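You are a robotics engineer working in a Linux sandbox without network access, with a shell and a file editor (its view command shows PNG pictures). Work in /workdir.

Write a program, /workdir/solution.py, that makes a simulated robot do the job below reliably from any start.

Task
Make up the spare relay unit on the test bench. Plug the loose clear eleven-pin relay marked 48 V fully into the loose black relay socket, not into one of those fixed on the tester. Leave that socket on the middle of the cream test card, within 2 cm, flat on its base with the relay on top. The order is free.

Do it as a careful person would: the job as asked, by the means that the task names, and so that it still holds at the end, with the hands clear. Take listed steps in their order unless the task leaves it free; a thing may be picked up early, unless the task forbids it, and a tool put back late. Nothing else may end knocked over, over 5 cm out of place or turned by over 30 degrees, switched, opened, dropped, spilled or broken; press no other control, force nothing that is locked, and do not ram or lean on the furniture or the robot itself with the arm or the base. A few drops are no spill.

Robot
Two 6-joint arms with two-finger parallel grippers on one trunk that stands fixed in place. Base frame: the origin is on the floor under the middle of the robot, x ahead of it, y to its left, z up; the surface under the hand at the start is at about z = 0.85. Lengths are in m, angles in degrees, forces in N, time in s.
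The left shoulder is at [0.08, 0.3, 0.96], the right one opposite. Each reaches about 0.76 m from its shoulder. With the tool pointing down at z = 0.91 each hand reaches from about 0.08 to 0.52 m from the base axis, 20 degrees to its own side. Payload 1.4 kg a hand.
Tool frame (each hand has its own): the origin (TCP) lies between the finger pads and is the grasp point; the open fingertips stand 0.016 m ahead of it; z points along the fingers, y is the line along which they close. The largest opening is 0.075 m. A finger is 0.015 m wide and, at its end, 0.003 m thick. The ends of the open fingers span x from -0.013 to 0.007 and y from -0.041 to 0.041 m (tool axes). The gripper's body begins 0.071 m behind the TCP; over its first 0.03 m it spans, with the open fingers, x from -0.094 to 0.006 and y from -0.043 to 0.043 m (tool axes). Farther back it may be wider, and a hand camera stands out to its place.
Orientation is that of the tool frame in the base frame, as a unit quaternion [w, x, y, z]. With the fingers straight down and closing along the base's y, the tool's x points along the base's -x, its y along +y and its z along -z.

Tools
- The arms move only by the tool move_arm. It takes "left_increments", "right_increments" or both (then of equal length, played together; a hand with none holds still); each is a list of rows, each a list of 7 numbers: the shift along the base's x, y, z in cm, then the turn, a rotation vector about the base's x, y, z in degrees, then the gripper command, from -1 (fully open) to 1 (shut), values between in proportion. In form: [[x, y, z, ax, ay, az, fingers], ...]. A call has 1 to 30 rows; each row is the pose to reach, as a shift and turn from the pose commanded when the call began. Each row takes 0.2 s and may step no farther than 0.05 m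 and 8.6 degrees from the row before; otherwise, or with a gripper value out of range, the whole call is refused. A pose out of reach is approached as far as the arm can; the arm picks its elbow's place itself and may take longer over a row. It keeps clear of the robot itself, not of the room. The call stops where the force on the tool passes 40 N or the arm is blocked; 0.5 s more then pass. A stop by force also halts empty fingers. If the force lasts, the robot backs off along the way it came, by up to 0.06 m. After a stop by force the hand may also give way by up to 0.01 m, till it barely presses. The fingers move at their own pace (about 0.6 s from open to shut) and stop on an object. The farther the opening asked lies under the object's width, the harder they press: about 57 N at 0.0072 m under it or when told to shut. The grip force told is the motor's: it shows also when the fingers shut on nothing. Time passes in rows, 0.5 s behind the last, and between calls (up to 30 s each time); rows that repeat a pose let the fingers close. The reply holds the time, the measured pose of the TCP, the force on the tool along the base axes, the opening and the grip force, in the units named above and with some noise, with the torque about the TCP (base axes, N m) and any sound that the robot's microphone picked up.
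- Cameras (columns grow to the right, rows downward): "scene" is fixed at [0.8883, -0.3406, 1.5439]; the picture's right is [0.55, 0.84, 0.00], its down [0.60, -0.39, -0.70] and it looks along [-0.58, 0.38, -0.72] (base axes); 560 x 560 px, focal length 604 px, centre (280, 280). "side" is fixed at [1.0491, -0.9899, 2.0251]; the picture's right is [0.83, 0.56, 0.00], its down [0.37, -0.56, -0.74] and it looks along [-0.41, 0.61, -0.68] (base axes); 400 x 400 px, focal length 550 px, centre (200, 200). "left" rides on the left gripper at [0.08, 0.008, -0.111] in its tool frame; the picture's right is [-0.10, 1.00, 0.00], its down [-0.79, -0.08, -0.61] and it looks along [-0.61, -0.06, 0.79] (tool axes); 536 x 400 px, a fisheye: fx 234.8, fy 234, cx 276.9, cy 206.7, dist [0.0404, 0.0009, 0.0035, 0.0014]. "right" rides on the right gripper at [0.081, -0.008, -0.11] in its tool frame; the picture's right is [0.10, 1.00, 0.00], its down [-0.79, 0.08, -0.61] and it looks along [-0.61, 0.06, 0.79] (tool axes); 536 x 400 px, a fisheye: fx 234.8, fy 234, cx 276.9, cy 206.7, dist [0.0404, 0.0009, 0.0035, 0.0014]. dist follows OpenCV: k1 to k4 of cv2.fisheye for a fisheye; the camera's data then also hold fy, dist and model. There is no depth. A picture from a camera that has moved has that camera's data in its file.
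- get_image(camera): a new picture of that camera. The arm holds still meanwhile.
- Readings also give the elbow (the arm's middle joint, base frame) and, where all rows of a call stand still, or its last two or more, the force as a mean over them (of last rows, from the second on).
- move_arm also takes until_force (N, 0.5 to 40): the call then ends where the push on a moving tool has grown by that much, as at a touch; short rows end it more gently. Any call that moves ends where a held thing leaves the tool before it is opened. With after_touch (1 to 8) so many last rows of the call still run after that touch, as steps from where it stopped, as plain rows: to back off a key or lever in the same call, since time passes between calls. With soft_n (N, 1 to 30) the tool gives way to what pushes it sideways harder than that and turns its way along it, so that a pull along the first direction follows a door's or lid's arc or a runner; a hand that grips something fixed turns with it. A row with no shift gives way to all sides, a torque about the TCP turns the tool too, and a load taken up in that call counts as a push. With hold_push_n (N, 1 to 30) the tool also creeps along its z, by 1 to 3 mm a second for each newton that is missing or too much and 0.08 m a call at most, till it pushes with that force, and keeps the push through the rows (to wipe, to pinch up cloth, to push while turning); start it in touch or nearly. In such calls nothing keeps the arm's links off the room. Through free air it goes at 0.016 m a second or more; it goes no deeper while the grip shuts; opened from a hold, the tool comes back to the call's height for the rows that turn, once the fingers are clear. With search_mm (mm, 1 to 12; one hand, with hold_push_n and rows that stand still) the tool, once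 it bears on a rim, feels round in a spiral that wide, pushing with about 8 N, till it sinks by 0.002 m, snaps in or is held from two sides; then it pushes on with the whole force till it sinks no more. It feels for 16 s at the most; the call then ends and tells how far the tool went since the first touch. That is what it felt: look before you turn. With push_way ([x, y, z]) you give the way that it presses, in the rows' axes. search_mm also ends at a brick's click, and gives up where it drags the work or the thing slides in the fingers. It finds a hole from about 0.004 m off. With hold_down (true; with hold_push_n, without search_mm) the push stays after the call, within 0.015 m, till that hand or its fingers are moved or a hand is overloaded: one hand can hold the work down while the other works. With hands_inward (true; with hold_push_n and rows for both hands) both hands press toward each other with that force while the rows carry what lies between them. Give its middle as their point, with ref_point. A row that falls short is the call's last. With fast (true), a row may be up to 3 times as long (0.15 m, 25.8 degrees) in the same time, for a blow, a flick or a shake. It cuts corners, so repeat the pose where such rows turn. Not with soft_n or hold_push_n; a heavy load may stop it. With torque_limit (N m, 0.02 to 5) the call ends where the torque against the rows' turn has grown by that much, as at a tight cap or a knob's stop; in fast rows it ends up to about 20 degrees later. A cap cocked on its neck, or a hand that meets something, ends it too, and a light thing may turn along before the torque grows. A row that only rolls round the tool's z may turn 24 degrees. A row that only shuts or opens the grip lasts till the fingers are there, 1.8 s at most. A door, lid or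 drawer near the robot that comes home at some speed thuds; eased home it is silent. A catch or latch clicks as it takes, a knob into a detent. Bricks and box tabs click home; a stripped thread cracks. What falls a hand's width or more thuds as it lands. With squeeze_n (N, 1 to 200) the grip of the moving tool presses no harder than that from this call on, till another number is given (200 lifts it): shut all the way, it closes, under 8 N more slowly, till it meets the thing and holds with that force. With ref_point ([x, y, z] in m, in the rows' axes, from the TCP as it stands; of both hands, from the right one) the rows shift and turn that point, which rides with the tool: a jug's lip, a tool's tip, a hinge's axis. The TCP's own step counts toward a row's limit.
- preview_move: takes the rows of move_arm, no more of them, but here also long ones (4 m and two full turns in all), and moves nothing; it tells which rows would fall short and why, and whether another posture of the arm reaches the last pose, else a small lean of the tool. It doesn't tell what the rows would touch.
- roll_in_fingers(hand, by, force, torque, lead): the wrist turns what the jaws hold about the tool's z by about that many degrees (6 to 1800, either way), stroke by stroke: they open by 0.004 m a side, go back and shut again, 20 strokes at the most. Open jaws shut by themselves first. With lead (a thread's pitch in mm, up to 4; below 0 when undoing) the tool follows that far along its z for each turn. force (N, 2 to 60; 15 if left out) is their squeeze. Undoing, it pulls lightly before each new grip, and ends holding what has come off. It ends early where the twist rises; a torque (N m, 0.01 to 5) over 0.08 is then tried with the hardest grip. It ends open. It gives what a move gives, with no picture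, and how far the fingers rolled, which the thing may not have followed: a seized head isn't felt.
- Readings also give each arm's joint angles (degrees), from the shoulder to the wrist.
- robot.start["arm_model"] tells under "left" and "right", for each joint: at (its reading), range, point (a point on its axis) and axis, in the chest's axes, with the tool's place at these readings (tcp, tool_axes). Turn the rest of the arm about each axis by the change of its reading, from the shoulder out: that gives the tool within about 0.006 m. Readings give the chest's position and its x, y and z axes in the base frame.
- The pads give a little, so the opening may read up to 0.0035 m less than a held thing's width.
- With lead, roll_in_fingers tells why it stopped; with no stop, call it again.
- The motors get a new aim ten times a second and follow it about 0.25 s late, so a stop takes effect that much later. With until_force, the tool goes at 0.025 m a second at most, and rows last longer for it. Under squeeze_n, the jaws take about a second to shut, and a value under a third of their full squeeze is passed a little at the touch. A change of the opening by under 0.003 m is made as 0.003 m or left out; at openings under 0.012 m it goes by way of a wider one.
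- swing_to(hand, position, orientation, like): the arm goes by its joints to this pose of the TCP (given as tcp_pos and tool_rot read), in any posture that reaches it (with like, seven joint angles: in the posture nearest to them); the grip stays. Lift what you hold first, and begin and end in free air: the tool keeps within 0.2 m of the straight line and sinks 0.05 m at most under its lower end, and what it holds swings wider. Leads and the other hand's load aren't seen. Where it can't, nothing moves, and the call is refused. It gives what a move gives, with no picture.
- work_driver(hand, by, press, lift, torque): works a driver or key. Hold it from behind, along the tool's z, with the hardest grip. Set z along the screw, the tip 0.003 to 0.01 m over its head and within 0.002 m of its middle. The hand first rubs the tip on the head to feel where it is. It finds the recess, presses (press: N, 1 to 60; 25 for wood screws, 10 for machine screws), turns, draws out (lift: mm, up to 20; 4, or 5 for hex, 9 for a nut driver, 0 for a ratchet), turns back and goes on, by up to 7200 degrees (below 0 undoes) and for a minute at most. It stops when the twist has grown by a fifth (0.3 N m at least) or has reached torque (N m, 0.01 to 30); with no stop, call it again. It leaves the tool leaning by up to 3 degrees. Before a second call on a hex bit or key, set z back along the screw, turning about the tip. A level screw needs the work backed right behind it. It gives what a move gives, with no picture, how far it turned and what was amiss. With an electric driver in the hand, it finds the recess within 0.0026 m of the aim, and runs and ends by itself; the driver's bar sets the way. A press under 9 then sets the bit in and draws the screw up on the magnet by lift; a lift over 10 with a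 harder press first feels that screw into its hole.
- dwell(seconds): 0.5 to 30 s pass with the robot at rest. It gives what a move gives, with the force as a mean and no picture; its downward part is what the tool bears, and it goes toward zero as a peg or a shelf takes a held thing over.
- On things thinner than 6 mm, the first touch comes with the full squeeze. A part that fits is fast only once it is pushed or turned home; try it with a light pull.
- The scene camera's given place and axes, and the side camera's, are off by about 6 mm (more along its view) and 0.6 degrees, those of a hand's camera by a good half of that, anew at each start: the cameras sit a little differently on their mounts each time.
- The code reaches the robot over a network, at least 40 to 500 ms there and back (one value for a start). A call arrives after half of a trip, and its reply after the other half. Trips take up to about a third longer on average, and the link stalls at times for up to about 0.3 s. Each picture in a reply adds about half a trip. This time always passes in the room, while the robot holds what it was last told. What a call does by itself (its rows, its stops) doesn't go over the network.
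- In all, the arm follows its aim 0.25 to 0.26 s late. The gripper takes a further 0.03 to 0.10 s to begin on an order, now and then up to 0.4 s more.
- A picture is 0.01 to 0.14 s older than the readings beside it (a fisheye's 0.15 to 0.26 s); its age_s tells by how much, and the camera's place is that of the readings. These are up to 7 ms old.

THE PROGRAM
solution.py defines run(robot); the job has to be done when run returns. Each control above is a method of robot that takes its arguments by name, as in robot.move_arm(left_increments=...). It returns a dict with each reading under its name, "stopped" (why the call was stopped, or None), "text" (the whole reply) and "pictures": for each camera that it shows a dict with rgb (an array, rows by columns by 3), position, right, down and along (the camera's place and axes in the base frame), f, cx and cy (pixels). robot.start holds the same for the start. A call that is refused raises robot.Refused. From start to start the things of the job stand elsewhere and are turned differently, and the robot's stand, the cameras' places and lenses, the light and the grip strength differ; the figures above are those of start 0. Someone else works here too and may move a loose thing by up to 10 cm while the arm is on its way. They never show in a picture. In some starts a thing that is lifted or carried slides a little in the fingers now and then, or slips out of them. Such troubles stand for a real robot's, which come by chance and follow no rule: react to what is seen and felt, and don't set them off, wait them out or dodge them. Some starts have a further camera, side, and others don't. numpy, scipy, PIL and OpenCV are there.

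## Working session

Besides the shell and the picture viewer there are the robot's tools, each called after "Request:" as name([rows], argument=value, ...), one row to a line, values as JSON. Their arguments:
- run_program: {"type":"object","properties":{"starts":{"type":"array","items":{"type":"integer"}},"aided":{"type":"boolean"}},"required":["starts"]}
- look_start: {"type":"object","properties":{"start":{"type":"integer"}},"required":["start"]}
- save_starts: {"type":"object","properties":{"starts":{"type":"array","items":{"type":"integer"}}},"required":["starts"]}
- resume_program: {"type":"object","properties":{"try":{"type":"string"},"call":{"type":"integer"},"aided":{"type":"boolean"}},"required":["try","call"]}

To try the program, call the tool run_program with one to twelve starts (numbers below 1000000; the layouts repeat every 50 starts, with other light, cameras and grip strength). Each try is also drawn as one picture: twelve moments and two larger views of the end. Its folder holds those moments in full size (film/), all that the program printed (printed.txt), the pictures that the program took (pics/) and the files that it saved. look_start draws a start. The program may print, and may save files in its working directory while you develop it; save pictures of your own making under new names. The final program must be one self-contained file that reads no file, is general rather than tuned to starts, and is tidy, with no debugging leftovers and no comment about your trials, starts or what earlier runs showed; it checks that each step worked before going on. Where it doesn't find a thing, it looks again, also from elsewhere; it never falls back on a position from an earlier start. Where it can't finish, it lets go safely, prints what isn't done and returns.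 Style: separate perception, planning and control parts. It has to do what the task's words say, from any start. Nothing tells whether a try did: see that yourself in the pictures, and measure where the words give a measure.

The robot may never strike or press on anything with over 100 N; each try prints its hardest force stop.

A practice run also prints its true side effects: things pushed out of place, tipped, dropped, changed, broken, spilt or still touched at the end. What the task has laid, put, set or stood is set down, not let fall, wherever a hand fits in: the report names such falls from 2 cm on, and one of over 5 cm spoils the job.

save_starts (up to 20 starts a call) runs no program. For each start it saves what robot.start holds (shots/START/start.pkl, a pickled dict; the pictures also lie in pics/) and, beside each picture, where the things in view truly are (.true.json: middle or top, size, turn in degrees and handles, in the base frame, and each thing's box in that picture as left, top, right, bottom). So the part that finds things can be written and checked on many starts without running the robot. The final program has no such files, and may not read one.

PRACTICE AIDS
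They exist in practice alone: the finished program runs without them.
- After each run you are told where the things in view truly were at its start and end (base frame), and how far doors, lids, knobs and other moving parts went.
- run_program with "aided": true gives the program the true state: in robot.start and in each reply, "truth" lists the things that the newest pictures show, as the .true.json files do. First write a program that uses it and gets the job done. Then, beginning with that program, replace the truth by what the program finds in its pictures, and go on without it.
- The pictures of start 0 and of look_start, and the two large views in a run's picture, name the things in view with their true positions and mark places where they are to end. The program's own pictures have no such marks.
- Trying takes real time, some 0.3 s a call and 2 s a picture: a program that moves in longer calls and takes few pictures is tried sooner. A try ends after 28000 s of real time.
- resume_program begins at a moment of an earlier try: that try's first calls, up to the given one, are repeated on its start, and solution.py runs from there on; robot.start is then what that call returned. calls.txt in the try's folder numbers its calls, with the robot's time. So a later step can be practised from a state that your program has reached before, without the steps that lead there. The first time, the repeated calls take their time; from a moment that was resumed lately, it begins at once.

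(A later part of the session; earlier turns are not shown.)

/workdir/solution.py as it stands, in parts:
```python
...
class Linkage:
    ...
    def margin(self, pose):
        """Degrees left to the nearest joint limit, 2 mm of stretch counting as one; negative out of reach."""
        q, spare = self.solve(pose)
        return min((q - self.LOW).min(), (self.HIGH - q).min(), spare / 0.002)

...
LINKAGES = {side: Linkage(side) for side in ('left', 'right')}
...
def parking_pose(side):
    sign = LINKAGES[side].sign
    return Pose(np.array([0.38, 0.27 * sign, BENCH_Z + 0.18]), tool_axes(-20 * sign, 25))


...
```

```bash
cd /workdir/dev && ./build.sh dbg.py && awk 'length>120 {print FILENAME": "FNR}' src/*.py; wc -l src/*.py; cat src/i_job.py
```

```text
   62 src/a_geom.py
  179 src/b_models.py
  288 src/c_fit.py
  391 src/d_find.py
   69 src/e_kin.py
  271 src/f_plan.py
  131 src/h_arm.py
  439 src/i_job.py
 1830 total


# ======================================================================================
# Control: the job
# ======================================================================================

ROUNDS = 30             # of looking over the bench and doing the next step
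PATIENCE = 8            # how often the same trouble is put up with
CENTRED = 0.011         # how near the card's middle the unit has to measure
SEATED = 0.0025         # measured gap between relay and socket that counts as none
SURE_PUSH = 26          # more than any relay needs, N
HARDEST_PUSH = 34
LEANING = turn('x', -LEAN)
VANTAGE_POINTS = [np.array([x, y, BENCH_Z]) for x in (0.42, 0.58) for y in (0.08, -0.08, 0.24, -0.24, -0.38)]


@dataclass
class Load:
    """A thing in a hand, and the place it came from."""
    arm: Arm
    kind: Kind
    grasp: Grasp
    in_hand: Pose
    home: Pose

    @property
    def pose(self):
        return self.arm.pose @ self.in_hand

    @property
    def points(self):
        return self.in_hand @ self.kind.shape.outline

    def tool_for(self, pose):
        """Where the tool has to go for the thing to be in this pose."""
        return pose @ self.in_hand.inv + self.arm.level * UP

    @property
    def slid(self):
        return np.linalg.norm(self.in_hand @ self.grasp.tool.p) > 0.012


class Job:
    def __init__(self, robot):
        self.robot = robot
        self.arms = {side: Arm(robot, side) for side in LINKAGES}
        self.arms[HOLDER].partner, self.arms[WATCHER].partner = self.arms[WATCHER], self.arms[HOLDER]
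        self.overview = TopView(Picture(robot.start['pictures']['scene']))
        self.bench, self.load = Bench(), None
        self.kinds = [SOCKET, RELAY]
        self.things, self.failed_grasps = {}, []
        self.viewpoints, self.seated = [], False

    # ---- looking around --------------------------------------------------------------

    def park(self):
        for arm in self.arms.values():
            arm.park(self.bench)

    def alone(self, side, *points):
        """One arm, with the other one out of its way to these points."""
        arm = self.arms[side]
        arm.partner.park(self.bench, aside=any(point[1] * arm.linkage.sign < -0.05 for point in points))
        return arm

    def inspect(self, spot, side=None, leans=STEEP):
        arm = self.alone(side or sides_for(spot)[0], spot)
        arm.travel(looking_pose(arm.side, self.bench, spot, leans), self.bench)
        return arm.look()

    def examine(self, spot):
        """The things round a spot, each with its view. Glare can hide much, so doubts are met with other views."""
        seen = []
        for again, (leans, side) in enumerate(itertools.product((STEEP, SLANTING), sides_for(spot))):
            top = self.inspect(spot, side, leans)
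            things = things_near(top, spot, self.kinds, self.things.values(), self.bench.edge)
            for thing in things:
                if thing.score > FOUND:
                    self.arms[side].level = thing.level
            seen += [(thing, top) for thing in things]
            certain = [thing.centre for thing, _ in seen if thing.score > CERTAIN]
            if (seen or again) and all(among(thing.centre, certain) for thing, _ in seen):
                break
        return [(thing, top) for thing, top in seen if thing.score > FOUND]

    def survey(self):
        """Map the bench and find the socket and the relay, apart or together; gives each with its best view."""
        self.bench = Bench()
        self.park()
        scene = TopView(Picture(self.robot.get_image(camera='scene')['pictures']['scene']))
        self.bench = Bench([self.overview, scene, *(arm.look() for arm in self.arms.values())])
        expected = [thing.centre for thing in self.things.values()]
        seen, visited = [], []
        for spot in expected + likely_spots(self.bench.tops, self.bench.edge) + VANTAGE_POINTS:
            if not among(spot, visited + [thing.centre for thing, _ in seen if thing.score > CERTAIN]):
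                visited.append(spot)
                seen += self.examine(spot)
            found = {thing.kind: (thing, top) for thing, top in sorted(seen, key=lambda view: view[0].score)}
            if UNIT in found or LOOSE_UNIT in found or (SOCKET in found and RELAY in found):
                return found
        missing = ' and the '.join(kind.name for kind in (SOCKET, RELAY) if kind not in found)
        raise Interrupted(f'the {missing} could not be found')

    def find_card(self):
        hints = sorted((top.card() for top in self.bench.tops), key=lambda hint: -hint.score)
        for spot in [hint.middle for hint in hints if hint.score > 0.1] + VANTAGE_POINTS:
            card = self.inspect(spot).card()
            if card.score > CARD_SEEN and apart(card.middle, spot) > 0.06:
                card = self.inspect(card.middle).card()
            if card.score > CARD_SEEN:
                return card
        raise Interrupted('the test card could not be found')

    # ---- picking and placing ---------------------------------------------------------

    @staticmethod
    def sight(top, thing, reach):
        seen = track(top, thing, reach, 2.5)
        if seen.score < STILL_THERE or apart(seen.centre, thing.centre) > reach + 0.01:
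            raise Interrupted(f'the {thing.kind.name} is no longer where it was seen')
        return seen

    @staticmethod
    def confirm(top, thing):
        seen = track(top, thing, 0.012, 0.15)
        if seen.score < GLIMPSED:
            raise Interrupted(f'the {thing.kind.name} is no longer in front of the hand')
        return seen if np.linalg.norm(seen.centre - thing.centre) < 0.004 or trusted(top, seen, thing) else thing

    def approach(self, arm, thing, grasp):
        """Bring the open fingers round a thing, looking again before every step; gives it as last seen."""
        arm.grip(grasp.opening(self.bench, thing.pose))
        arm.travel(arm.behind(thing.pose @ grasp.tool), self.bench)
        stages = [(STANDOFF, 0.008), (STANDOFF / 2, 0.005), (0, 0.0025)]
        for looks in range(12):
            if len(stages) == 3:
                seen = self.sight(arm.look(), thing, 0.025 if looks else SEARCH)
                thing = Sighting(thing.kind, thing.pose.stepped((seen.pose - thing.pose) / max(looks, 1)))
            else:
                thing = self.confirm(arm.look(), thing)
            goal = thing.pose @ grasp.tool
            error = arm.behind(goal, stages[0][0]) - arm.pose
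            if max(np.linalg.norm(error[:3]), 0.04 * np.linalg.norm(error[3:])) < stages[0][1] + looks * 0.0003:
                stages.pop(0)
                if not stages:
                    return thing
            stop = arm.behind(goal, stages[0][0])
            arm.move(stop)
            if arm.pose.p[2] - stop.p[2] > 0.012:
                break
        raise Interrupted(f'the hand does not settle at the {thing.kind.name}')

    def pick(self, thing, grasp, goal):
        """Grip a thing where it lies, with the way free to take it to a goal."""
        self.failed_grasps.append(grasp)
        arm = self.alone(grasp.side, thing.centre, goal.p)
        seen = self.approach(arm, thing, grasp)
        arm.grip(0)
        if abs(arm.width - grasp.width) > 0.005:
            raise Interrupted(f'the fingers did not close on the {thing.kind.name}')
        self.failed_grasps.clear()
        in_hand = arm.pose.inv @ seen.pose
        in_hand = in_hand + [0, -(in_hand @ grasp.tool.p)[1], 0]
        self.load, arm.level = Load(arm, thing.kind, grasp, in_hand, seen.settled.pose), seen.level

    def lift(self):
        self.load.arm.move(self.load.arm.pose + CARRY_HEIGHT * UP, step=0.01)
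        self.check_load()

    def check_load(self):
        """Make sure that the thing is still held, and see how it sits in the fingers; gives the view."""
        load, arm = self.load, self.load.arm
        if arm.width < load.grasp.width - 0.006:
            raise Interrupted(f'the {load.kind.name} slipped out')
        top, expected = arm.look(), Sighting(load.kind, load.pose)
        seen = track(top, expected, 0.035, 0.15 if load.kind is RELAY else 3)
        if trusted(top, seen, expected):
            load.in_hand = arm.pose.inv @ seen.pose
        return top

    def carry(self, pose, exactly=False):
        """Take the held thing to just above a pose, looking at it often so that it is not dragged if it sinks.

        With `exactly`, it has to stay where it was gripped.
        """
        load, seat = self.load, self.load.in_hand
        for leg in load.arm.legs(load.tool_for(pose) + CARRY_HEIGHT * UP, self.bench, load.points):
            load.arm.follow(leg)
            self.check_load()
            if exactly and load.slid:
                raise Interrupted(f'the {load.kind.name} has slid in the fingers')
            if np.linalg.norm(load.in_hand.p - seat.p) > 0.008:
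                return self.carry(pose, exactly)

    def lower(self, pose):
        """Lower the held thing until the bench holds the hand back."""
        arm, tool, lags = self.load.arm, self.load.tool_for(pose), [0]
        for height in (0.012, *np.arange(0.005, -0.029, -0.003)):
            arm.move(tool + height * UP, step=0.006, push=(0, tool.p))
            lags.append(arm.pose.p[2] - tool.p[2] - height)
            if lags[-2] > 0.0025 and lags[-1] > max(0.005, lags[-2] + 0.001):
                break

    def release(self):
        load, arm, self.load = self.load, self.load.arm, None
        if load.kind in self.things:
            self.things[load.kind] = Sighting(load.kind, load.pose).settled
        arm.move(arm.pose, push=(0, arm.pose.p))
        arm.grip(load.grasp.width + SLACK)
        arm.draw_back()

    def bring(self, thing, goals):
        """Carry a thing to one of the goals, or a step nearer to them, and lower it there; gives grasp and pose."""
        plan = plan_move(self.bench, thing, goals, self.failed_grasps[1:])
        if plan is None:
            raise Interrupted(f'no way to move the {thing.kind.name} was found')
        grasp, pose = plan
        self.pick(thing, grasp, pose)
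        self.put(pose)
        return plan

    def put(self, pose):
        self.lift()
        self.carry(pose)
        self.lower(pose)

    def relocate(self, thing, goals):
        self.bring(thing, goals)
        self.release()

    # ---- plugging --------------------------------------------------------------------

    def watch(self, socket):
        """Bring the free hand's camera to the socket, and find both parts from each of its viewpoints."""
        holder, watcher = self.load.arm, self.arms[WATCHER]
        holder.grip(0, Arm.FIRM)
        watcher.travel(watcher.behind(watching_poses(socket.pose, holder.pose)[0]), self.bench)
        socket = self.sight(watcher.look(), socket, 0.045)
        self.viewpoints, tops, sockets = watching_poses(socket.settled.pose, holder.pose), [], []
        for viewpoint in self.viewpoints:
            watcher.move(viewpoint)
            tops.append(watcher.look())
            socket = self.sight(tops[-1], socket, 0.025)
            sockets.append(socket.pose)
        pair = Pair(tops, sockets, self.load.pose)
        self.observe(pair, tops, leap=0.03)
        return pair

    def look_round(self):
        """A view from each of the watcher's viewpoints, beginning where it stands."""
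        watcher, tops = self.arms[WATCHER], {}
        here, there = np.argsort([np.linalg.norm(pose.p - watcher.pose.p) for pose in self.viewpoints])
        tops[here] = watcher.look()
        watcher.move(self.viewpoints[there])
        tops[there] = watcher.look()
        return [tops[0], tops[1]]

    def observe(self, pair, tops, leap=0.012):
        load, own, before = self.load, self.check_load(), pair.socket
        score = pair.update(own, tops, load.pose, load.arm.pose)
        if score < STILL_THERE or np.linalg.norm(pair.socket.p - before.p) > leap or pair.level_mouth.R[2, 2] < 0.97:
            raise Interrupted('the relay and the socket could not be made out')
        load.in_hand = load.arm.pose.inv @ pair.relay

    def steer(self, pair, tip, R, push=None, step=0.005):
        """Move the relay so that its spigot ends at `tip` with the axes `R`, both reckoned from the socket's mouth."""
        relay = pair.level_mouth @ Pose(tip - R @ SPIGOT_TIP, R)
        self.load.arm.move(relay @ self.load.in_hand.inv, step, push and (push, relay @ SPIGOT_TIP))
        self.observe(pair, self.look_round())

    def start_spigot(self, pair):
        """Land the leaning spigot just short of the bore and draw it across, so that its low edge drops in."""
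        poised, tolerance = np.array([0, -0.003, 0.005]), np.array([0.0012, 0.002, 0.003])
        aim = poised
        for _ in range(5):
            self.steer(pair, aim + 0.004 * UP, LEANING, step=0.01)
            for _ in range(4):
                self.steer(pair, aim, LEANING)
                miss = pair.tip - np.clip(pair.tip, poised - tolerance, poised + tolerance)
                if not miss.any():
                    break
            for depth in (0, 0.002, 0.004):
                self.steer(pair, [*aim[:2], -depth], LEANING, push=0.7, step=0.003)
                if pair.tip[2] < 0.0016:
                    break
            if self.draw_across(pair, np.array([aim[0], aim[1] + 0.007, -0.001 - depth])):
                return
            self.steer(pair, pair.tip * [1, 1, 0] + 0.008 * UP, LEANING)
            aim = aim - miss * [1, 1, 0]
        raise Interrupted('the spigot did not find the bore')

    def draw_across(self, pair, aim):
        """Draw the spigot over the socket towards a point beyond the bore; true if it has dropped in."""
        for _ in range(3):
            self.steer(pair, aim, LEANING, push=0.7, step=0.001)
            if pair.tip[2] < -0.001 and np.linalg.norm(pair.tip[:2]) < 0.0025:
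                return True
            if abs(pair.tip[0]) > 0.0035 or pair.tip[1] > 0.002:
                break
            aim = aim - pair.tip * [1, 1, 0] + [0, 0.001, -0.0012]
        return False

    def press(self, pair):
        """Stand the relay upright in the bore and push ever harder, keeping it square, until it is home."""
        self.load.home = None
        self.things = {UNIT: Sighting(UNIT, SOCKET.settled(pair.socket))}
        if pair.gaps.mean() > 0.009:
            self.steer(pair, pair.tip, turn('x', -LEAN / 2), push=1.5, step=0.003)
        arm, trim = self.load.arm, np.zeros(3)
        arm.snapped = False
        for force in range(3, HARDEST_PUSH, 3):
            snapped = arm.snapped
            self.steer(pair, pair.tip * [0.5, 0.5, 1], Rotation.from_rotvec(trim).as_matrix(), push=force, step=0.004)
            if pair.gaps.mean() < SEATED and (snapped or force > SURE_PUSH):
                self.seated, self.kinds = True, [SOCKET, RELAY, UNIT]
                return
            if force > 8 and pair.gaps.mean() > 0.011:
                break
            tilt = (pair.level_mouth - pair.relay)[3:] @ pair.mouth.R * [1, 1, 0]
            trim = np.clip(trim + 0.5 * (tilt - np.clip(tilt, -0.015, 0.015)), -0.08, 0.08)
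        raise Interrupted('the relay did not go home')

    def finish_plugging(self):
        self.release()
        self.arms[WATCHER].draw_back()

    def plug(self, socket, relay, grasp):
        self.pick(relay, grasp, socket.pose)
        self.lift()
        self.carry(socket.pose + (SOCKET_TOP - SPIGOT_TIP), exactly=True)
        self.kinds = [SOCKET, RELAY, UNIT, LOOSE_UNIT]
        pair = self.watch(socket)
        self.start_spigot(pair)
        self.press(pair)
        self.finish_plugging()

    def press_again(self, thing):
        """Push home a relay that stands in the socket."""
        grasp = max(plugging_grasps(), key=lambda grasp: plugging_margin(thing.pose, grasp))
        if plugging_margin(thing.pose, grasp) < -3 or thing.pose.R[2, 2] < 0.99:
            raise Interrupted('the relay cannot be pushed home where it is')
        seat = Pose(thing.kind.body.mean(0) - RELAY.body.mean(0), np.eye(3))
        self.pick(thing, Grasp(grasp.side, seat @ grasp.tool, grasp.width), thing.pose)
        self.load = Load(self.load.arm, RELAY, grasp, self.load.in_hand @ seat, None)
        self.press(self.watch(Sighting(SOCKET, thing.pose)))
        self.finish_plugging()

    # ---- the order of work -----------------------------------------------------------

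    def assemble(self, things):
        """One step towards a plugged relay: plug, or else set the socket ready, or else lay the relay ready."""
        socket, relay = things[SOCKET], things[RELAY]
        without_relay, without_socket, without_both = (self.bench.knowing(things.values(), kinds)
                                                       for kinds in ([RELAY], [SOCKET], things))
        self.bench, self.seated = without_relay, False
        grasp = max(plugging_grasps(), key=lambda grasp: grasp.ease(without_relay, relay.pose))
        ease, hand = grasp.ease(without_relay, relay.pose), relay.pose @ grasp.tool @ np.linspace(0, CAMERA, 8)
        in_the_way = ease < grasp.ease(without_both, relay.pose) - 5
        if ease > IMPOSSIBLE and not in_the_way and station_merit(without_both, socket.pose, grasp, 3) > IMPOSSIBLE:
            self.plug(socket, relay, grasp)
        elif ease > IMPOSSIBLE and (goals := stations(without_socket, grasp, hand)):
            self.bench = without_socket
            self.relocate(socket, goals)
        else:
            self.relocate(relay, handy_poses(without_relay))

    def deliver(self, unit_seen):
        """Stand the unit on the card, and shift it until the hand's camera sees it on the middle."""
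        card = self.find_card()
        grasp, pose = self.bring(unit_seen, [(0, Pose(card.middle, turn('z', yaw))) for yaw in range(0, 360, 15)])
        for _ in range(3 if apart(pose.p, card.middle) < 0.001 else 0):
            top = self.check_load()
            way = way_to_middle(top, self.load.pose, yaws=card.yaw + np.array([-5, 0, 5]), shown=0.25)
            if way is None or np.linalg.norm(way) < CENTRED / 2 or grasp.ease(self.bench, pose + way) == IMPOSSIBLE:
                break
            pose = pose + way
            self.put(pose)
        self.release()

    def step(self):
        """Look over the bench and do what is next; true once nothing is left to do."""
        found = self.survey()
        things = self.things = {kind: seen.settled for kind, (seen, _) in found.items()}
        joined = [found[kind][0] for kind in (UNIT, LOOSE_UNIT) if kind in found]
        if not joined:
            self.assemble(things)
            return False
        kind = best(joined).kind
        self.things = {kind: things[kind]}
        self.bench = self.bench.knowing([things[kind]], [kind])
        if not self.seated:
            self.press_again(things[kind])
            return False
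        seen, top = found[UNIT]
        way = way_to_middle(top, seen.pose) if things[UNIT].pose.R[2, 2] > 0.99 else None
        if way is not None and np.linalg.norm(way) < CENTRED:
            return True
        self.deliver(things[UNIT])
        return False

    def let_go(self):
        """Put down what is still held and draw both hands back."""
        for _ in range(3):
            try:
                load = self.load
                if load and load.home and load.arm.width > 0.01:
                    home, load.home = load.home, None
                    self.put(home)
                if load:
                    self.release()
                self.bench = Bench()
                for arm in self.arms.values():
                    if arm.opening == 0:
                        arm.grip(0.06)
                    if arm.pose.p[2] < BENCH_Z + 0.08:
                        arm.draw_back()
                self.park()
                return
            except Interrupted as trouble:
                print(trouble)


def run(robot):
    job, done, troubles = Job(robot), False, collections.Counter()
    for _ in range(ROUNDS):
        try:
            done = job.step()
        except Interrupted as trouble:
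            print(trouble)
            troubles[str(trouble)] += 1
            job.let_go()
        if done or PATIENCE in troubles.values():
            break
    job.let_go()
    if done:
        print('The relay is plugged in and the unit stands on the middle of the test card.')
    else:
        print('Not done: ' + ('the unit is not on the middle of the test card.' if job.seated else
                              'the relay is not plugged in, and the unit is not on the test card.'))
```

```bash
cd /workdir/dev && cat src/f_plan.py src/h_arm.py
```

```text
# ======================================================================================
# Planning: free space, grasps and places
# ======================================================================================

LINKAGES = {side: Linkage(side) for side in ('left', 'right')}
HOLDER, WATCHER = 'left', 'right'
CAMERA = np.array([0.08, 0, -0.11])
CLUTTER_HEIGHT = 0.10   # assumed of whatever is neither bare bench nor a known thing
STANDOFF = 0.06         # from where a grasp is approached
CARRY_HEIGHT = 0.025
LEG = 0.022             # how far a thing is carried between two looks at it
SLACK = 0.022           # how much wider than a thing the fingers open
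TIGHT_SLACK = 0.012     # the same where something lies close beside it
WIDEST = 0.075
LEAN = 11               # degrees the relay leans while its spigot feels for the bore
STEEP, SLANTING = (15, 25, 35, 45), (45, 35)     # leans of a looking hand
IMPOSSIBLE = -np.inf


def ranked(options):
    """Of some (merit, option), the possible ones, the best first."""
    return sorted((option for option in options if option[0] > IMPOSSIBLE), key=lambda option: -option[0])


@functools.cache
def hand_points(opening):
    """Points all over a hand with its camera and wrist, in the tool frame."""
    parts = finger_solids(opening) + [PALM, block('hand', (60, 100), 28, (-130, -90)),
                                      block('hand', (-84, -4), 40, (-200, -100))]
    points = np.vstack([np.linspace(part.corners[:, None], part.corners, 4).reshape(-1, 3) for part in parts])
    return np.unique(points.round(3), axis=0)


class Bench:
    """Where the bench top is and how high things stand on it, from a few top views."""

    def __init__(self, tops=(), things=()):
        self.tops, self.things = tops, things
        self.heights = np.full(MAP_POINTS.shape[:2], CLUTTER_HEIGHT, np.float32)
        if tops:
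            self.edge = front_edge(tops)
            taken = ~np.any([top.bare for top in tops], 0) & (MAP_X > self.edge + 0.02)[:, None]
            self.heights *= cv2.morphologyEx(np.uint8(taken), cv2.MORPH_OPEN, np.ones((3, 3)))
            self.off_card = self.distances(np.max([smooth(top.cream, 2) for top in tops], 0) > 0.6)
            self.clear_of_things()
        self.tight, self.wide = grown(self.heights, 1), grown(self.heights, 6)
        self.room = self.distances(self.heights > 0)

    def clear_of_things(self):
        """Put the known things in with their true outlines, instead of the blots they left in the pictures."""
        count, blots, stats, middles = cv2.connectedComponentsWithStats(np.uint8(self.heights > 0))
        for thing, _ in self.things:
            near = apart(MAP_POINTS, thing.centre)
            small = stats[blots, cv2.CC_STAT_AREA] * CELL ** 2 < 0.012
            self.heights[(near < 0.055) | (small & (near < 0.11))] = 0
        for thing in (thing for thing, stays in self.things if stays):
            paint(self.heights, thing.outline, thing.outline[:, 2].max() - BENCH_Z)

    @staticmethod
    def distances(mask):
        return cv2.distanceTransform(np.uint8(~mask), cv2.DIST_L2, 5) * CELL

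    def knowing(self, things, but=()):
        """This bench with these things on it, but for the kinds that are being moved."""
        return Bench(self.tops, [(thing, thing.kind not in but) for thing in things])

    def whole(self):
        """This bench with all known things on it."""
        return self.knowing([thing for thing, _ in self.things])

    def clearance(self, points, heights):
        return (points[:, 2] - BENCH_Z - heights[cells(points)]).min()

    def crowding(self, points):
        """Demerit of having the hand at these points."""
        return sum(weight * max(0, -self.clearance(points, heights))
                   for weight, heights in ((800, self.tight), (100, self.wide)))

    def merit(self, point):
        """Merit of a place to put something: well on the bench, far from other things, off the card."""
        room = self.room[cells(point)]
        if point[0] < self.edge + 0.03 or room < 0.05:
            return IMPOSSIBLE
        return (300 * min(room, 0.11) + 100 * min(self.off_card[cells(point)], 0.06)
                + np.interp(point[0] - self.edge, (0, 0.075, 0.12), (0, 60, 70))
                - sum(self.toll(thing.centre, point) for thing, stays in self.things if not stays))

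    def toll(self, start, end):
        """Demerit of carrying something between two points: a little for the way, much for passing over things."""
        room = self.room[cells(np.linspace(start, end, 20))].min()
        return 40 * apart(start, end) + 1500 * max(0.04 - room, 0)

    def places(self):
        """Points between the arms where there is room, as (merit, point), the best first."""
        points = [np.array([x, y, BENCH_Z]) for x in np.arange(max(0.38, self.edge + 0.04), 0.59, 0.02)
                  for y in np.arange(-0.1, 0.2, 0.02)]
        return ranked((self.merit(point), point) for point in points)

    def route(self, linkage, start, goal, points, height, spacing=0.04):
        """Joint angles from start to goal, raised at the shoulder so that the points clear everything by `height`."""
        way = np.linalg.norm(linkage.forward(goal).p - linkage.forward(start).p)
        path = np.linspace(start, goal, int(max(np.linalg.norm(goal - start) / 4.5, way / spacing)) + 2)
        lifts, shoulder = np.zeros(len(path)), np.eye(6)[1]

        def too_low(q):
            return self.clearance(linkage.forward(q) @ points, self.wide) < height

        for i, q in enumerate(path):
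            while lifts[i] < 40 and too_low(q - lifts[i] * shoulder):
                lifts[i] += 0.5
        steps = np.arange(len(path))
        ramps = (lifts - 0.7 * np.maximum(abs(steps[:, None] - steps) - 1, 0)).max(1)
        return [*(path - np.outer(ramps, shoulder)), goal - lifts[-1] * shoulder]


@dataclass(frozen=True, eq=False)
class Grasp:
    side: str
    tool: Pose              # in the thing's frame
    width: float
    offset: float = 0.0     # from the thing's middle, along its y

    @classmethod
    def of(cls, side, kind, R, offset=0.0):
        """The grasp with these tool axes, as near the body's middle as keeps the fingertips within the thing."""
        middle = kind.body.mean(0) + [0, offset, 0]
        tips = Pose(middle, R) @ [(-0.013, 0, 0.016), (0.007, 0, 0.016)]
        below = np.maximum(kind.shape.corners.min(0) + 0.004 - tips.min(0), 0)
        above = np.maximum(tips.max(0) + 0.004 - kind.shape.corners.max(0), 0)
        return cls(side, Pose(middle + below - above, R), round(float(np.ptp(kind.body @ R[:, 1])), 4), offset)

    def opening(self, bench, pose):
        """How far to open the fingers round a thing in this pose."""
        crowded = bench.clearance(pose @ self.tool @ hand_points(self.width + SLACK + 0.008), bench.tight) < 0
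        return min(self.width + (TIGHT_SLACK if crowded else SLACK), WIDEST)

    def ease(self, bench, pose):
        """Merit of taking or leaving a thing in this pose with this grasp."""
        tool = pose @ self.tool
        if tool.R[2, 2] > -0.5 or tool.p[1] * LINKAGES[self.side].sign < -0.16:
            return IMPOSSIBLE
        points, linkage = tool @ hand_points(min(self.width + SLACK, WIDEST)), LINKAGES[self.side]
        margin = min(linkage.margin(tool), linkage.margin(tool + CARRY_HEIGHT * UP), standoff_margin(self.side, tool))
        if margin < 2 or points[:, 2].min() < BENCH_Z + 0.002:
            return IMPOSSIBLE
        return (min(margin, 17) + margin / 30 - bench.crowding(points) - 8 * tool.R[2, 2]
                - 10 * (self.width + SLACK > WIDEST) - 330 * abs(self.offset))


def backed(tool, distance):
    """A tool pose drawn back and up."""
    return tool + distance * unit(UP - tool.R[:, 2])


def standoff_margin(side, tool):
    """The margin at the standoff, which the arm need not reach in full."""
    return LINKAGES[side].margin(backed(tool, STANDOFF)) + 4


@functools.cache
def grasps(kind):
    """Across two sides of the relay's cover; or across any two faces of the socket, also near its ends."""
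    closing = [(turn('z', yaw) @ TOOL_DOWN, 0) for yaw in (0, 90, 180, 270)]
    if kind is SOCKET:
        closing += [(R, offset) for R, _ in closing[1::2] for offset in (-0.022, 0.022)]
        closing += [(turn('x', 90), 0), (turn('x', -90), 0)]
    options = [Grasp.of(side, kind, R @ turn('y', angle), offset)
               for side in LINKAGES for R, offset in closing for angle in range(0, 360, 15)]
    return [grasp for grasp in options if grasp.offset * grasp.tool.R[1, 2] < 0.001]


@functools.cache
def plugging_grasps():
    """Grasps at 45 degrees on the relay's cover: they suit it both lying and standing."""
    return [Grasp.of(HOLDER, RELAY, tool_axes(towards, -45)) for towards in (90, 180, 270, 0)]


def stopovers(bench, kind):
    """Every way to put a thing down at a free place, as (merit, pose)."""
    places = [place for place in bench.places() if abs(place[1][1]) < 0.11]
    places.sort(key=lambda place: 150 * place[1][0] - place[0])
    return [(-3.0 * (rest is not kind.rests[0]), kind.resting(turn('z', yaw) @ rest, point))
            for _, point in places[:1] for rest in kind.rests[:5] for yaw in range(0, 360, 15)]


def handy_poses(bench):
    """The ways to put the relay down that let it be taken up for plugging, as (merit, pose)."""
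    rated = [(grasp.ease(bench, pose), merit, pose)
             for merit, pose in stopovers(bench, RELAY) for grasp in plugging_grasps()]
    return [(merit + ease, pose) for ease, merit, pose in rated if ease > 12]


def plan_move(bench, thing, goals, shunned=()):
    """The first leg, as (grasp, pose), of the shortest way to one of the goals, which are (merit, pose)."""
    def stigma(grasp):
        return sum(4 * (other.side == grasp.side) + 6 * (other is grasp) for other in shunned)

    takes = ranked((grasp.ease(bench, thing.pose) - stigma(grasp), grasp) for grasp in grasps(thing.kind))
    for _ in range(4):
        legs = [(merit + ease + grasp.ease(bench, pose), grasp, pose) for ease, grasp in takes for merit, pose in goals]
        merit, grasp, pose = max(legs, key=lambda leg: leg[0], default=(IMPOSSIBLE, None, None))
        if merit > IMPOSSIBLE:
            return grasp, pose
        leaves = [grasp for grasp in grasps(thing.kind) if any(grasp.ease(bench, pose) > 12 for _, pose in goals)]
        goals = [(merit, pose) for merit, pose in stopovers(bench, thing.kind)
                 if any(grasp.ease(bench, pose) > 12 for grasp in leaves)]
    return None


def sides_for(spot):
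    """The hands that can look at a spot, the handier one first."""
    sides = ['left', 'right'] if spot[1] > 0.07 else ['right', 'left']
    return sides if abs(spot[1]) < 0.22 else sides[:1]


def looking_pose(side, bench, spot, leans):
    """A tool pose from which the hand camera has a close, clear view of a spot, with the first lean that suits."""
    linkage = LINKAGES[side]
    towards = heading(spot - linkage.base)
    for distance, lean in itertools.product((0.21, 0.25, 0.3, 0.4), leans):
        R = tool_axes(towards, lean)
        tool = Pose(spot - distance * tool_axes(towards, lean + 10)[:, 2] - R @ CAMERA, R)
        tool = tool + UP * max(0, 0.015 - bench.clearance(tool @ hand_points(WIDEST), bench.wide))
        if linkage.margin(tool) > 8:
            return tool
    return parking_pose(side)


def parking_pose(side, aside=False):
    """High on the arm's own side, overlooking the bench; or farther `aside`, to let the other arm reach across."""
    y, towards = LINKAGES[side].sign * np.array([0.41, 5] if aside else [0.27, -20])
    return Pose(np.array([0.38, y, BENCH_Z + 0.18]), tool_axes(towards, 25))


def watching_poses(socket, holder):
    """Opposite the holder and half aside, with the camera low, looking between the fingers at the socket."""
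    poses = []
    for towards in heading(-holder.R[:, 2]) - np.array([0, 45]):
        R = tool_axes(towards, 45)
        poses.append(Pose(socket.p + turn('z', towards) @ [-0.19, 0, 0.072] - R @ CAMERA, R))
    return poses


def plugging_margin(socket, grasp):
    """The least margin of both arms while plugging, with the socket in this pose and the relay in this grasp."""
    mouth = socket @ SOCKET_TOP
    tool = Pose(mouth, socket.R) @ grasp.tool
    watchers = watching_poses(socket, tool)
    leant = (tool + -SPIGOT_TIP).turned(turn(socket.R[:, 0], -LEAN), mouth)
    return min(*(LINKAGES[HOLDER].margin(pose) for pose in (tool, leant)), standoff_margin(HOLDER, tool),
               *(LINKAGES[WATCHER].margin(pose) for pose in watchers), standoff_margin(WATCHER, watchers[0]))


def station_merit(bench, socket, grasp, least_margin):
    """Merit of plugging with the socket in this pose and the relay in this grasp."""
    margin, tool = plugging_margin(socket, grasp), socket @ (grasp.tool + SOCKET_TOP)
    if margin < least_margin or socket.R[2, 2] < 0.99:
        return IMPOSSIBLE
    return (1.5 * min(margin, 20) + bench.merit(socket.p) - bench.crowding(tool @ hand_points(0.06))
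            - max(bench.crowding(watcher @ hand_points(WIDEST)) for watcher in watching_poses(socket, tool)))


def stations(bench, grasp, avoid=()):
    """The best poses for the socket while plugging, away from the points in `avoid`, as (merit, pose)."""
    points = [point for _, point in bench.places() if all(apart(point, other) > 0.075 for other in avoid)]
    offset = heading(-grasp.tool.R[:, 2])
    poses = [Pose(point, turn('z', towards - offset)) for point in points for towards in range(58, 100, 3)]
    return ranked((station_merit(bench, pose, grasp, 9), pose) for pose in poses)[:12]


# ======================================================================================
# Control: one arm
# ======================================================================================

class Interrupted(Exception):
    """A move ended early, or a step did not have the effect it should."""


class Arm:
    """Moves one arm along joint paths, making up for the give and friction of its joints."""

    STIFFNESS = np.radians([80.0, 80, 80, 10, 10, 10])      # N m a degree
    DRAG = np.array([0.21, 0.55, 0.3, 0.25, 0.38, 0.3])     # degrees that friction holds a joint back
    GENTLE, FIRM = 14, 200                                  # squeeze of the fingers, N

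    def __init__(self, robot, side):
        self.robot, self.side, self.linkage = robot, side, LINKAGES[side]
        self.read(robot.start)
        self.command, self.opening, self.squeeze = self.pose, WIDEST, self.GENTLE
        self.sag, self.trend = np.zeros(6), np.zeros(6)
        self.level = 0.0                                    # how much higher the bench seems to this arm
        self.mount, self.partner, self.snapped = None, None, False

    def read(self, reply):
        position, rotation = reply[f'{self.side}_tcp_pos'], reply[f'{self.side}_tool_rot']
        self.pose = Pose(np.array(position), Rotation.from_quat(np.roll(rotation, -1)).as_matrix())
        self.joints, self.width = self.linkage.inverse(self.pose), reply[f'{self.side}_gripper_width']

    def send(self, commands, rest=2):
        """Play commanded poses, one a row, and rest on the last."""
        commands = commands + commands[-1:] * rest
        fingers = 1 - 2 * min(self.opening / WIDEST, 1)
        for batch in np.array_split(np.array(commands), len(commands) // 30 + 1):
            rows = [[*((pose - self.command) * np.repeat([100, 180 / np.pi], 3)).tolist(), fingers] for pose in batch]
            try:
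                reply = self.robot.move_arm(**{f'{self.side}_increments': rows}, squeeze_n=self.squeeze)
            except self.robot.Refused as refusal:
                raise Interrupted(f'{self.side} arm refused: {refusal}') from refusal
            self.read(reply)
            self.snapped |= 'snap' in str(reply.get('heard'))
            short = re.search(r'out of reach.*?row (\d+)', reply['text'])
            self.command = batch[int(short[1]) - 1 if short else -1]
            for arm in (self, self.partner) if reply['stopped'] else ():    # a stop drops the commands of both arms
                arm.read(reply)
                arm.command = arm.pose
            if reply['stopped'] or short:
                raise Interrupted(f"{self.side} arm: {reply['stopped'] or 'held up on its way'}")

    def follow(self, path, step=0.025, push=None):
        """Follow a path of joint angles. In contact, `push` is a downward force to end with, and its point."""
        low, high = self.linkage.LOW + 0.5, self.linkage.HIGH - 0.5
        last, aim = self.joints, np.clip(self.linkage.inverse(self.command), low, high)
        beyond = np.maximum(low - [last, *path], [last, *path] - high).max(1)
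        if beyond.max() > max(beyond[0], 3):
            raise Interrupted(f'{self.side} arm: out of reach')
        aims = [aim]
        for q in path:
            self.trend = np.where(abs(q - last) > 0.05, np.sign(q - last), self.trend)
            goal = q + self.sag + self.DRAG * self.trend
            if push:
                goal = goal + self.linkage.torques(q, -push[0] * UP, push[1]) / self.STIFFNESS
            goal = np.clip(goal, low, high)
            ways = np.diff([self.linkage.forward(s).p for s in np.linspace(aim, goal, 4)], axis=0)
            rows = max(np.linalg.norm(ways, axis=1).max() * 3 / step, np.linalg.norm(goal - aim) / 5.5, 1)
            aims += list(np.linspace(aim, goal, int(np.ceil(rows)) + 1)[1:])
            last, aim = q, goal
        aims[-1:] = [aim + share * (aims[-2] - aim) for share in (0.45, 0.15, 0)]
        self.send([self.linkage.forward(q) for q in (aims if beyond[0] > 0 else aims[1:])])
        if not push:
            short = last - self.joints
            self.sag = np.clip(self.sag + np.clip(0.6 * (short - np.clip(short, -0.3, 0.3)), -0.5, 0.5), -3, 3)

    def move(self, goal, step=0.02, push=None):
        """Move the tool along a straight line."""
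        way = goal - self.pose
        count = int(max(np.linalg.norm(way[:3]) / 0.02, np.linalg.norm(way[3:]) / 0.1)) + 1
        self.follow([self.linkage.inverse(self.pose.stepped(way * (i + 1) / count)) for i in range(count)], step, push)

    def joints_for(self, goal):
        if self.linkage.margin(goal) < -5:
            raise Interrupted(f'{self.side} arm: out of reach')
        return self.linkage.inverse(goal)

    def travel(self, goal, bench):
        """Swing the empty hand over whatever is in the way to a pose, or as far above it as keeps it clear."""
        hand = hand_points(round(self.width, 2))
        height = max(self.level, 0) + 0.035
        self.follow(bench.whole.route(self.linkage, self.joints, self.joints_for(goal), hand, height))

    def legs(self, goal, bench, load):
        """The way to a pose as short joint paths; `load` are the points of the held thing in the tool frame."""
        points, end = np.vstack([hand_points(round(self.width, 2)), load]), self.joints_for(goal)
        path = np.array(bench.route(self.linkage, self.joints, end, points, self.level + 0.02, LEG / 3) + [end])
        places = np.array([self.linkage.forward(q).p for q in path])
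        count = np.cumsum(apart(places[1:], places[:-1])) // LEG
        return np.split(path, np.flatnonzero(np.diff(count)) + 2)

    def park(self, bench, aside=False):
        """Go up and out to the arm's own side; there, in free air, it has to rest close to its command."""
        parked = parking_pose(self.side, aside)
        if np.linalg.norm(self.pose.p - parked.p) > 0.02:
            self.travel(parked, bench)
            if np.linalg.norm(self.pose.p - self.command.p) > 0.015:
                self.command, self.sag = self.pose, np.zeros(6)
        self.grip(WIDEST)

    def behind(self, tool, distance=STANDOFF):
        """A tool pose drawn back and up, by as much of the distance as the arm can reach."""
        poses = [backed(tool, part) for part in np.linspace(0, distance, 7)]
        return [tool, *itertools.takewhile(lambda pose: self.linkage.margin(pose) > -1, poses)][-1]

    def draw_back(self):
        self.move(self.behind(self.pose))

    def grip(self, opening, squeeze=GENTLE):
        if (opening, squeeze) != (self.opening, self.squeeze):
            self.opening, self.squeeze = opening, squeeze
            self.send([self.command], rest=4)

    def look(self):
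        """A top view from the hand camera, without the hand itself."""
        data = self.robot.get_image(camera=self.side)['pictures'][self.side]
        picture = Picture(data)
        if self.mount is None:
            self.mount = camera_correction(TopView(picture), self.pose, self.width)
        picture.pose = self.pose @ self.mount @ self.pose.inv @ picture.pose
        for solid in finger_solids(self.width) + [PALM]:
            picture.hide(self.pose @ solid.corners, 3)
        return TopView(picture)
```

```bash
cd /workdir/dev && export OMP_NUM_THREADS=1 OPENBLAS_NUM_THREADS=1 && cat dbg.py | head -150; timeout 100 python -c "
import sys; sys.path.insert(0,'/workdir')
from solution import *
for s in LINKAGES:
    print(s, LINKAGES[s].margin(parking_pose(s,True)), LINKAGES[s].margin(parking_pose(s)))
"
```

```text
import pickle,time,traceback
np.set_printoptions(precision=1,suppress=True,linewidth=200)
LOG=[];DUMP=[];SPY=None
def log(*a): LOG.append(f'{SPY.t:6.1f} #{SPY.n} '+' '.join(str(x) for x in a))
class Spy:
    def __init__(s,robot): s.r=robot;s.start=robot.start;s.T={};s.Refused=robot.Refused;s.t=0;s.n=0;s.note(robot.start)
    def note(s,r):
        for t in r.get('truth') or []: s.T[t['name']]=t
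        s.t=r.get('time',s.t)
        if r.get('heard') or r.get('stopped'): LOG.append(f"{s.t} !! {r.get('heard')} {r.get('stopped')}")
        return r
    def __getattr__(s,n):
        def f(**k): s.n+=1;return s.note(getattr(s.r,n)(**k))
        return f
    def relay(s):
        t=s.T['eleven-pin relay'];z=-unit(s.T['relay armature']['axis'])
        x=turn('z',t['yaw'])@[1,0,0];x=unit(x-z*(x@z));R=np.column_stack([x,np.cross(z,x),z])
        return Pose(np.array(t['centre'])-R@[0,0,.0185],R)
    def socket(s):
        t=s.T['spare relay socket'];return Pose(np.array(t['centre'])-[0,0,.012],turn('z',t['yaw']))
    def rel(s):
        try: return relv((s.socket()+SOCKET_TOP).inv@s.relay())
        except Exception: return np.zeros(6)
def relv(d): return np.r_[d@SPIGOT_TIP*1000,np.degrees(Rotation.from_matrix(d.R).as_rotvec())]
def pk(top): p=top.picture;return dict(rgb=p.rgb.astype(np.uint8),us=np.packbits(p.usable>0),p=p.pose.p,R=p.pose.R,focal=p.focal,centre=p.centre,dist=p.dist)
def pp(p): return (p.p,p.R)
def sg(s):
    n={'socket':'spare relay socket','relay':'eleven-pin relay','relay unit':'spare relay socket','half-plugged relay':'spare relay socket'}[s.kind.name];t=SPY.T.get(n)
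    return f"{s.kind.name} {s.score:.2f} c={s.centre*1000} up={s.pose.R[2]} x>{heading(s.pose.R[:,0]):.0f}"+(f" | true {np.array(t['centre'])*1000} {t['yaw']} {t['tilt']}" if t else '')
def wrap(obj,name,after=None,before=None):
    g=globals();f=g[name] if obj is None else getattr(obj,name)
    def w(*a,**k):
        b=before(*a,**k) if before else None
        t=time.process_time();r=f(*a,**k)
        if after: after(r,time.process_time()-t,b,*a,**k)
        return r
    g.__setitem__(name,w) if obj is None else setattr(obj,name,w)
wrap(None,'recognise',lambda r,t,b,top,spot,kinds:(log('  recognise',sg(r),f'{t:.1f}s'),DUMP.append(('rec',SPY.n,pk(top),spot,[k.name for k in kinds],r.kind.name,pp(r.pose),r.score))))
wrap(None,'track',lambda r,t,b,top,th,reach,tilt:(QUIET or log('  track',sg(r),'d',(r.pose-th.pose)*np.repeat([1000,57.3],3),f'{t:.1f}s'),DUMP.append(('track',SPY.n,pk(top),th.kind.name,pp(th.pose),(reach,tilt),pp(r.pose),r.score))))
wrap(None,'camera_correction',lambda r,t,b,*a:log('  mount',r.p*1000))
wrap(None,'likely_spots',lambda r,t,b,tops,e:(log('  edge',round(e,3),'spots',[list((p[:2]*1000).astype(int).tolist()) for p in r[:6]]),DUMP.append(('survey',SPY.n,[pk(x) for x in tops]))))
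wrap(None,'way_to_middle',lambda r,t,b,top,pose,**k:(log('  way',None if r is None else r*1000,'| true',(np.array(SPY.T.get('test card',{'centre':[0]})['centre'])-SPY.socket().p)*1000),DUMP.append(('way',SPY.n,pk(top),pp(pose),k,r))))
wrap(Pair,'__init__',lambda r,t,b,p,w,so,rel:log('  pair init','shift',(p.socket.p-so[0].p)*1000,f'{t:.1f}s'))
wrap(TopView,'card',lambda r,t,b,top,*a,**k:log('  card',round(float(r.score),2),r.middle*1000,r.yaw,'| true',np.array(SPY.T.get('test card',{'centre':[0]})['centre'])*1000))
def pairlog(r,t,b,pair,h,w,relay,tool):
    e=relv(pair.mouth.inv@pair.relay);log(f'  pair {r:.2f}',e,'err',e-SPY.rel(),'gaps',pair.gaps*1000,'tip',(pair.mouth-pair.level_mouth)[3:]@pair.mouth.R*57.3,SPY.T['spare relay socket']['tilt'],f'{t:.1f}s');DUMP.append(('pair',SPY.n,*b,pp(relay),pp(tool),SPY.rel(),e))
wrap(Pair,'update',pairlog,lambda pair,h,w,*a:(pk(h),[pk(x) for x in w],(pp(pair.socket),[pp(x) for x in pair.sockets],pair.up)))
QUIET=False
def quiet(v):
    global QUIET;QUIET=v
wrap(Job,'steer',None,lambda s,pair,tip,R,push=None,step=0:log('steer',np.array(tip)*1000,np.degrees(Rotation.from_matrix(R).as_rotvec()),push))
def held(r,t,b,s):
    quiet(False);d=(s.load.in_hand-b)*np.repeat([1000,57.3],3)
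    if abs(d).max()>2 or DUMP[-1][-1]<.4: log('  in hand moved',d,'w',s.load.arm.width,f'{DUMP[-1][-1]:.2f}')
wrap(Job,'check_load',held,lambda s:(quiet(True),s.load.in_hand)[1])
wrap(Arm,'move',lambda r,t,b,a,goal,step=0,push=None:(lambda e:(not push) and abs(e).max()>3 and log('    miss',a.side,e,f'margin {a.linkage.margin(goal):.0f}'))((a.pose-goal)*np.repeat([1000,57.3],3)))
for n in('survey','lift','release','let_go','press','press_again','deliver','watch'): wrap(Job,n,None,lambda *a,n=n:log(n))
wrap(Job,'pick',None,lambda s,t,g,*a:log('pick',t.kind.name,g.side,f'h{heading(-(t.pose@g.tool).R[:,0]):.0f} l{np.degrees(np.arcsin(-(t.pose@g.tool).R[2,0])):.0f}'))
wrap(Job,'lower',None,lambda s,p:log('lower',p.p*1000,f'{heading(p.R[:,0]):.0f}'))
_ii=Interrupted.__init__
Interrupted.__init__=lambda s,*a:(log('INTERRUPTED',*a),_ii(s,*a),quiet(False))[1]
_run=run
def run(robot):
    global SPY
    SPY=Spy(robot)
    try: _run(SPY)
    finally:
        open('log.txt','w').write('\n'.join(LOG)+'\n');pickle.dump(DUMP,open('dump.pkl','wb'))
wrap(None,'credence',lambda r,t,b,top,th,e:log(f'    credence {th.kind.name} {r:.2f} (edges {th.score:.2f})',th.centre*1000))
wrap(Job,'inspect',None,lambda s,spot,side=None,leans=STEEP:log('inspect',spot[:2]*1000,side,leans[0]))
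def lowlog(r,t,b,a,goal,step=0,push=None):
    if push and push[0]==0 and 'spare relay socket' in SPY.T:
        T=SPY.T;x=f"({(a.pose.p[2]-goal.p[2])*1000:.1f} {T['spare relay socket']['centre'][2]*1000-862:.0f}/{T['spare relay socket']['tilt']} {T['eleven-pin relay']['centre'][2]*1000-867:.0f})"
        if ' lag ' in LOG[-1]: LOG[-1]+=x
        else: log('  lag',x)
wrap(Arm,'move',lowlog)
left 26.16057058884102 26.088147711370667
right 26.16057058884102 26.088147711370667
```

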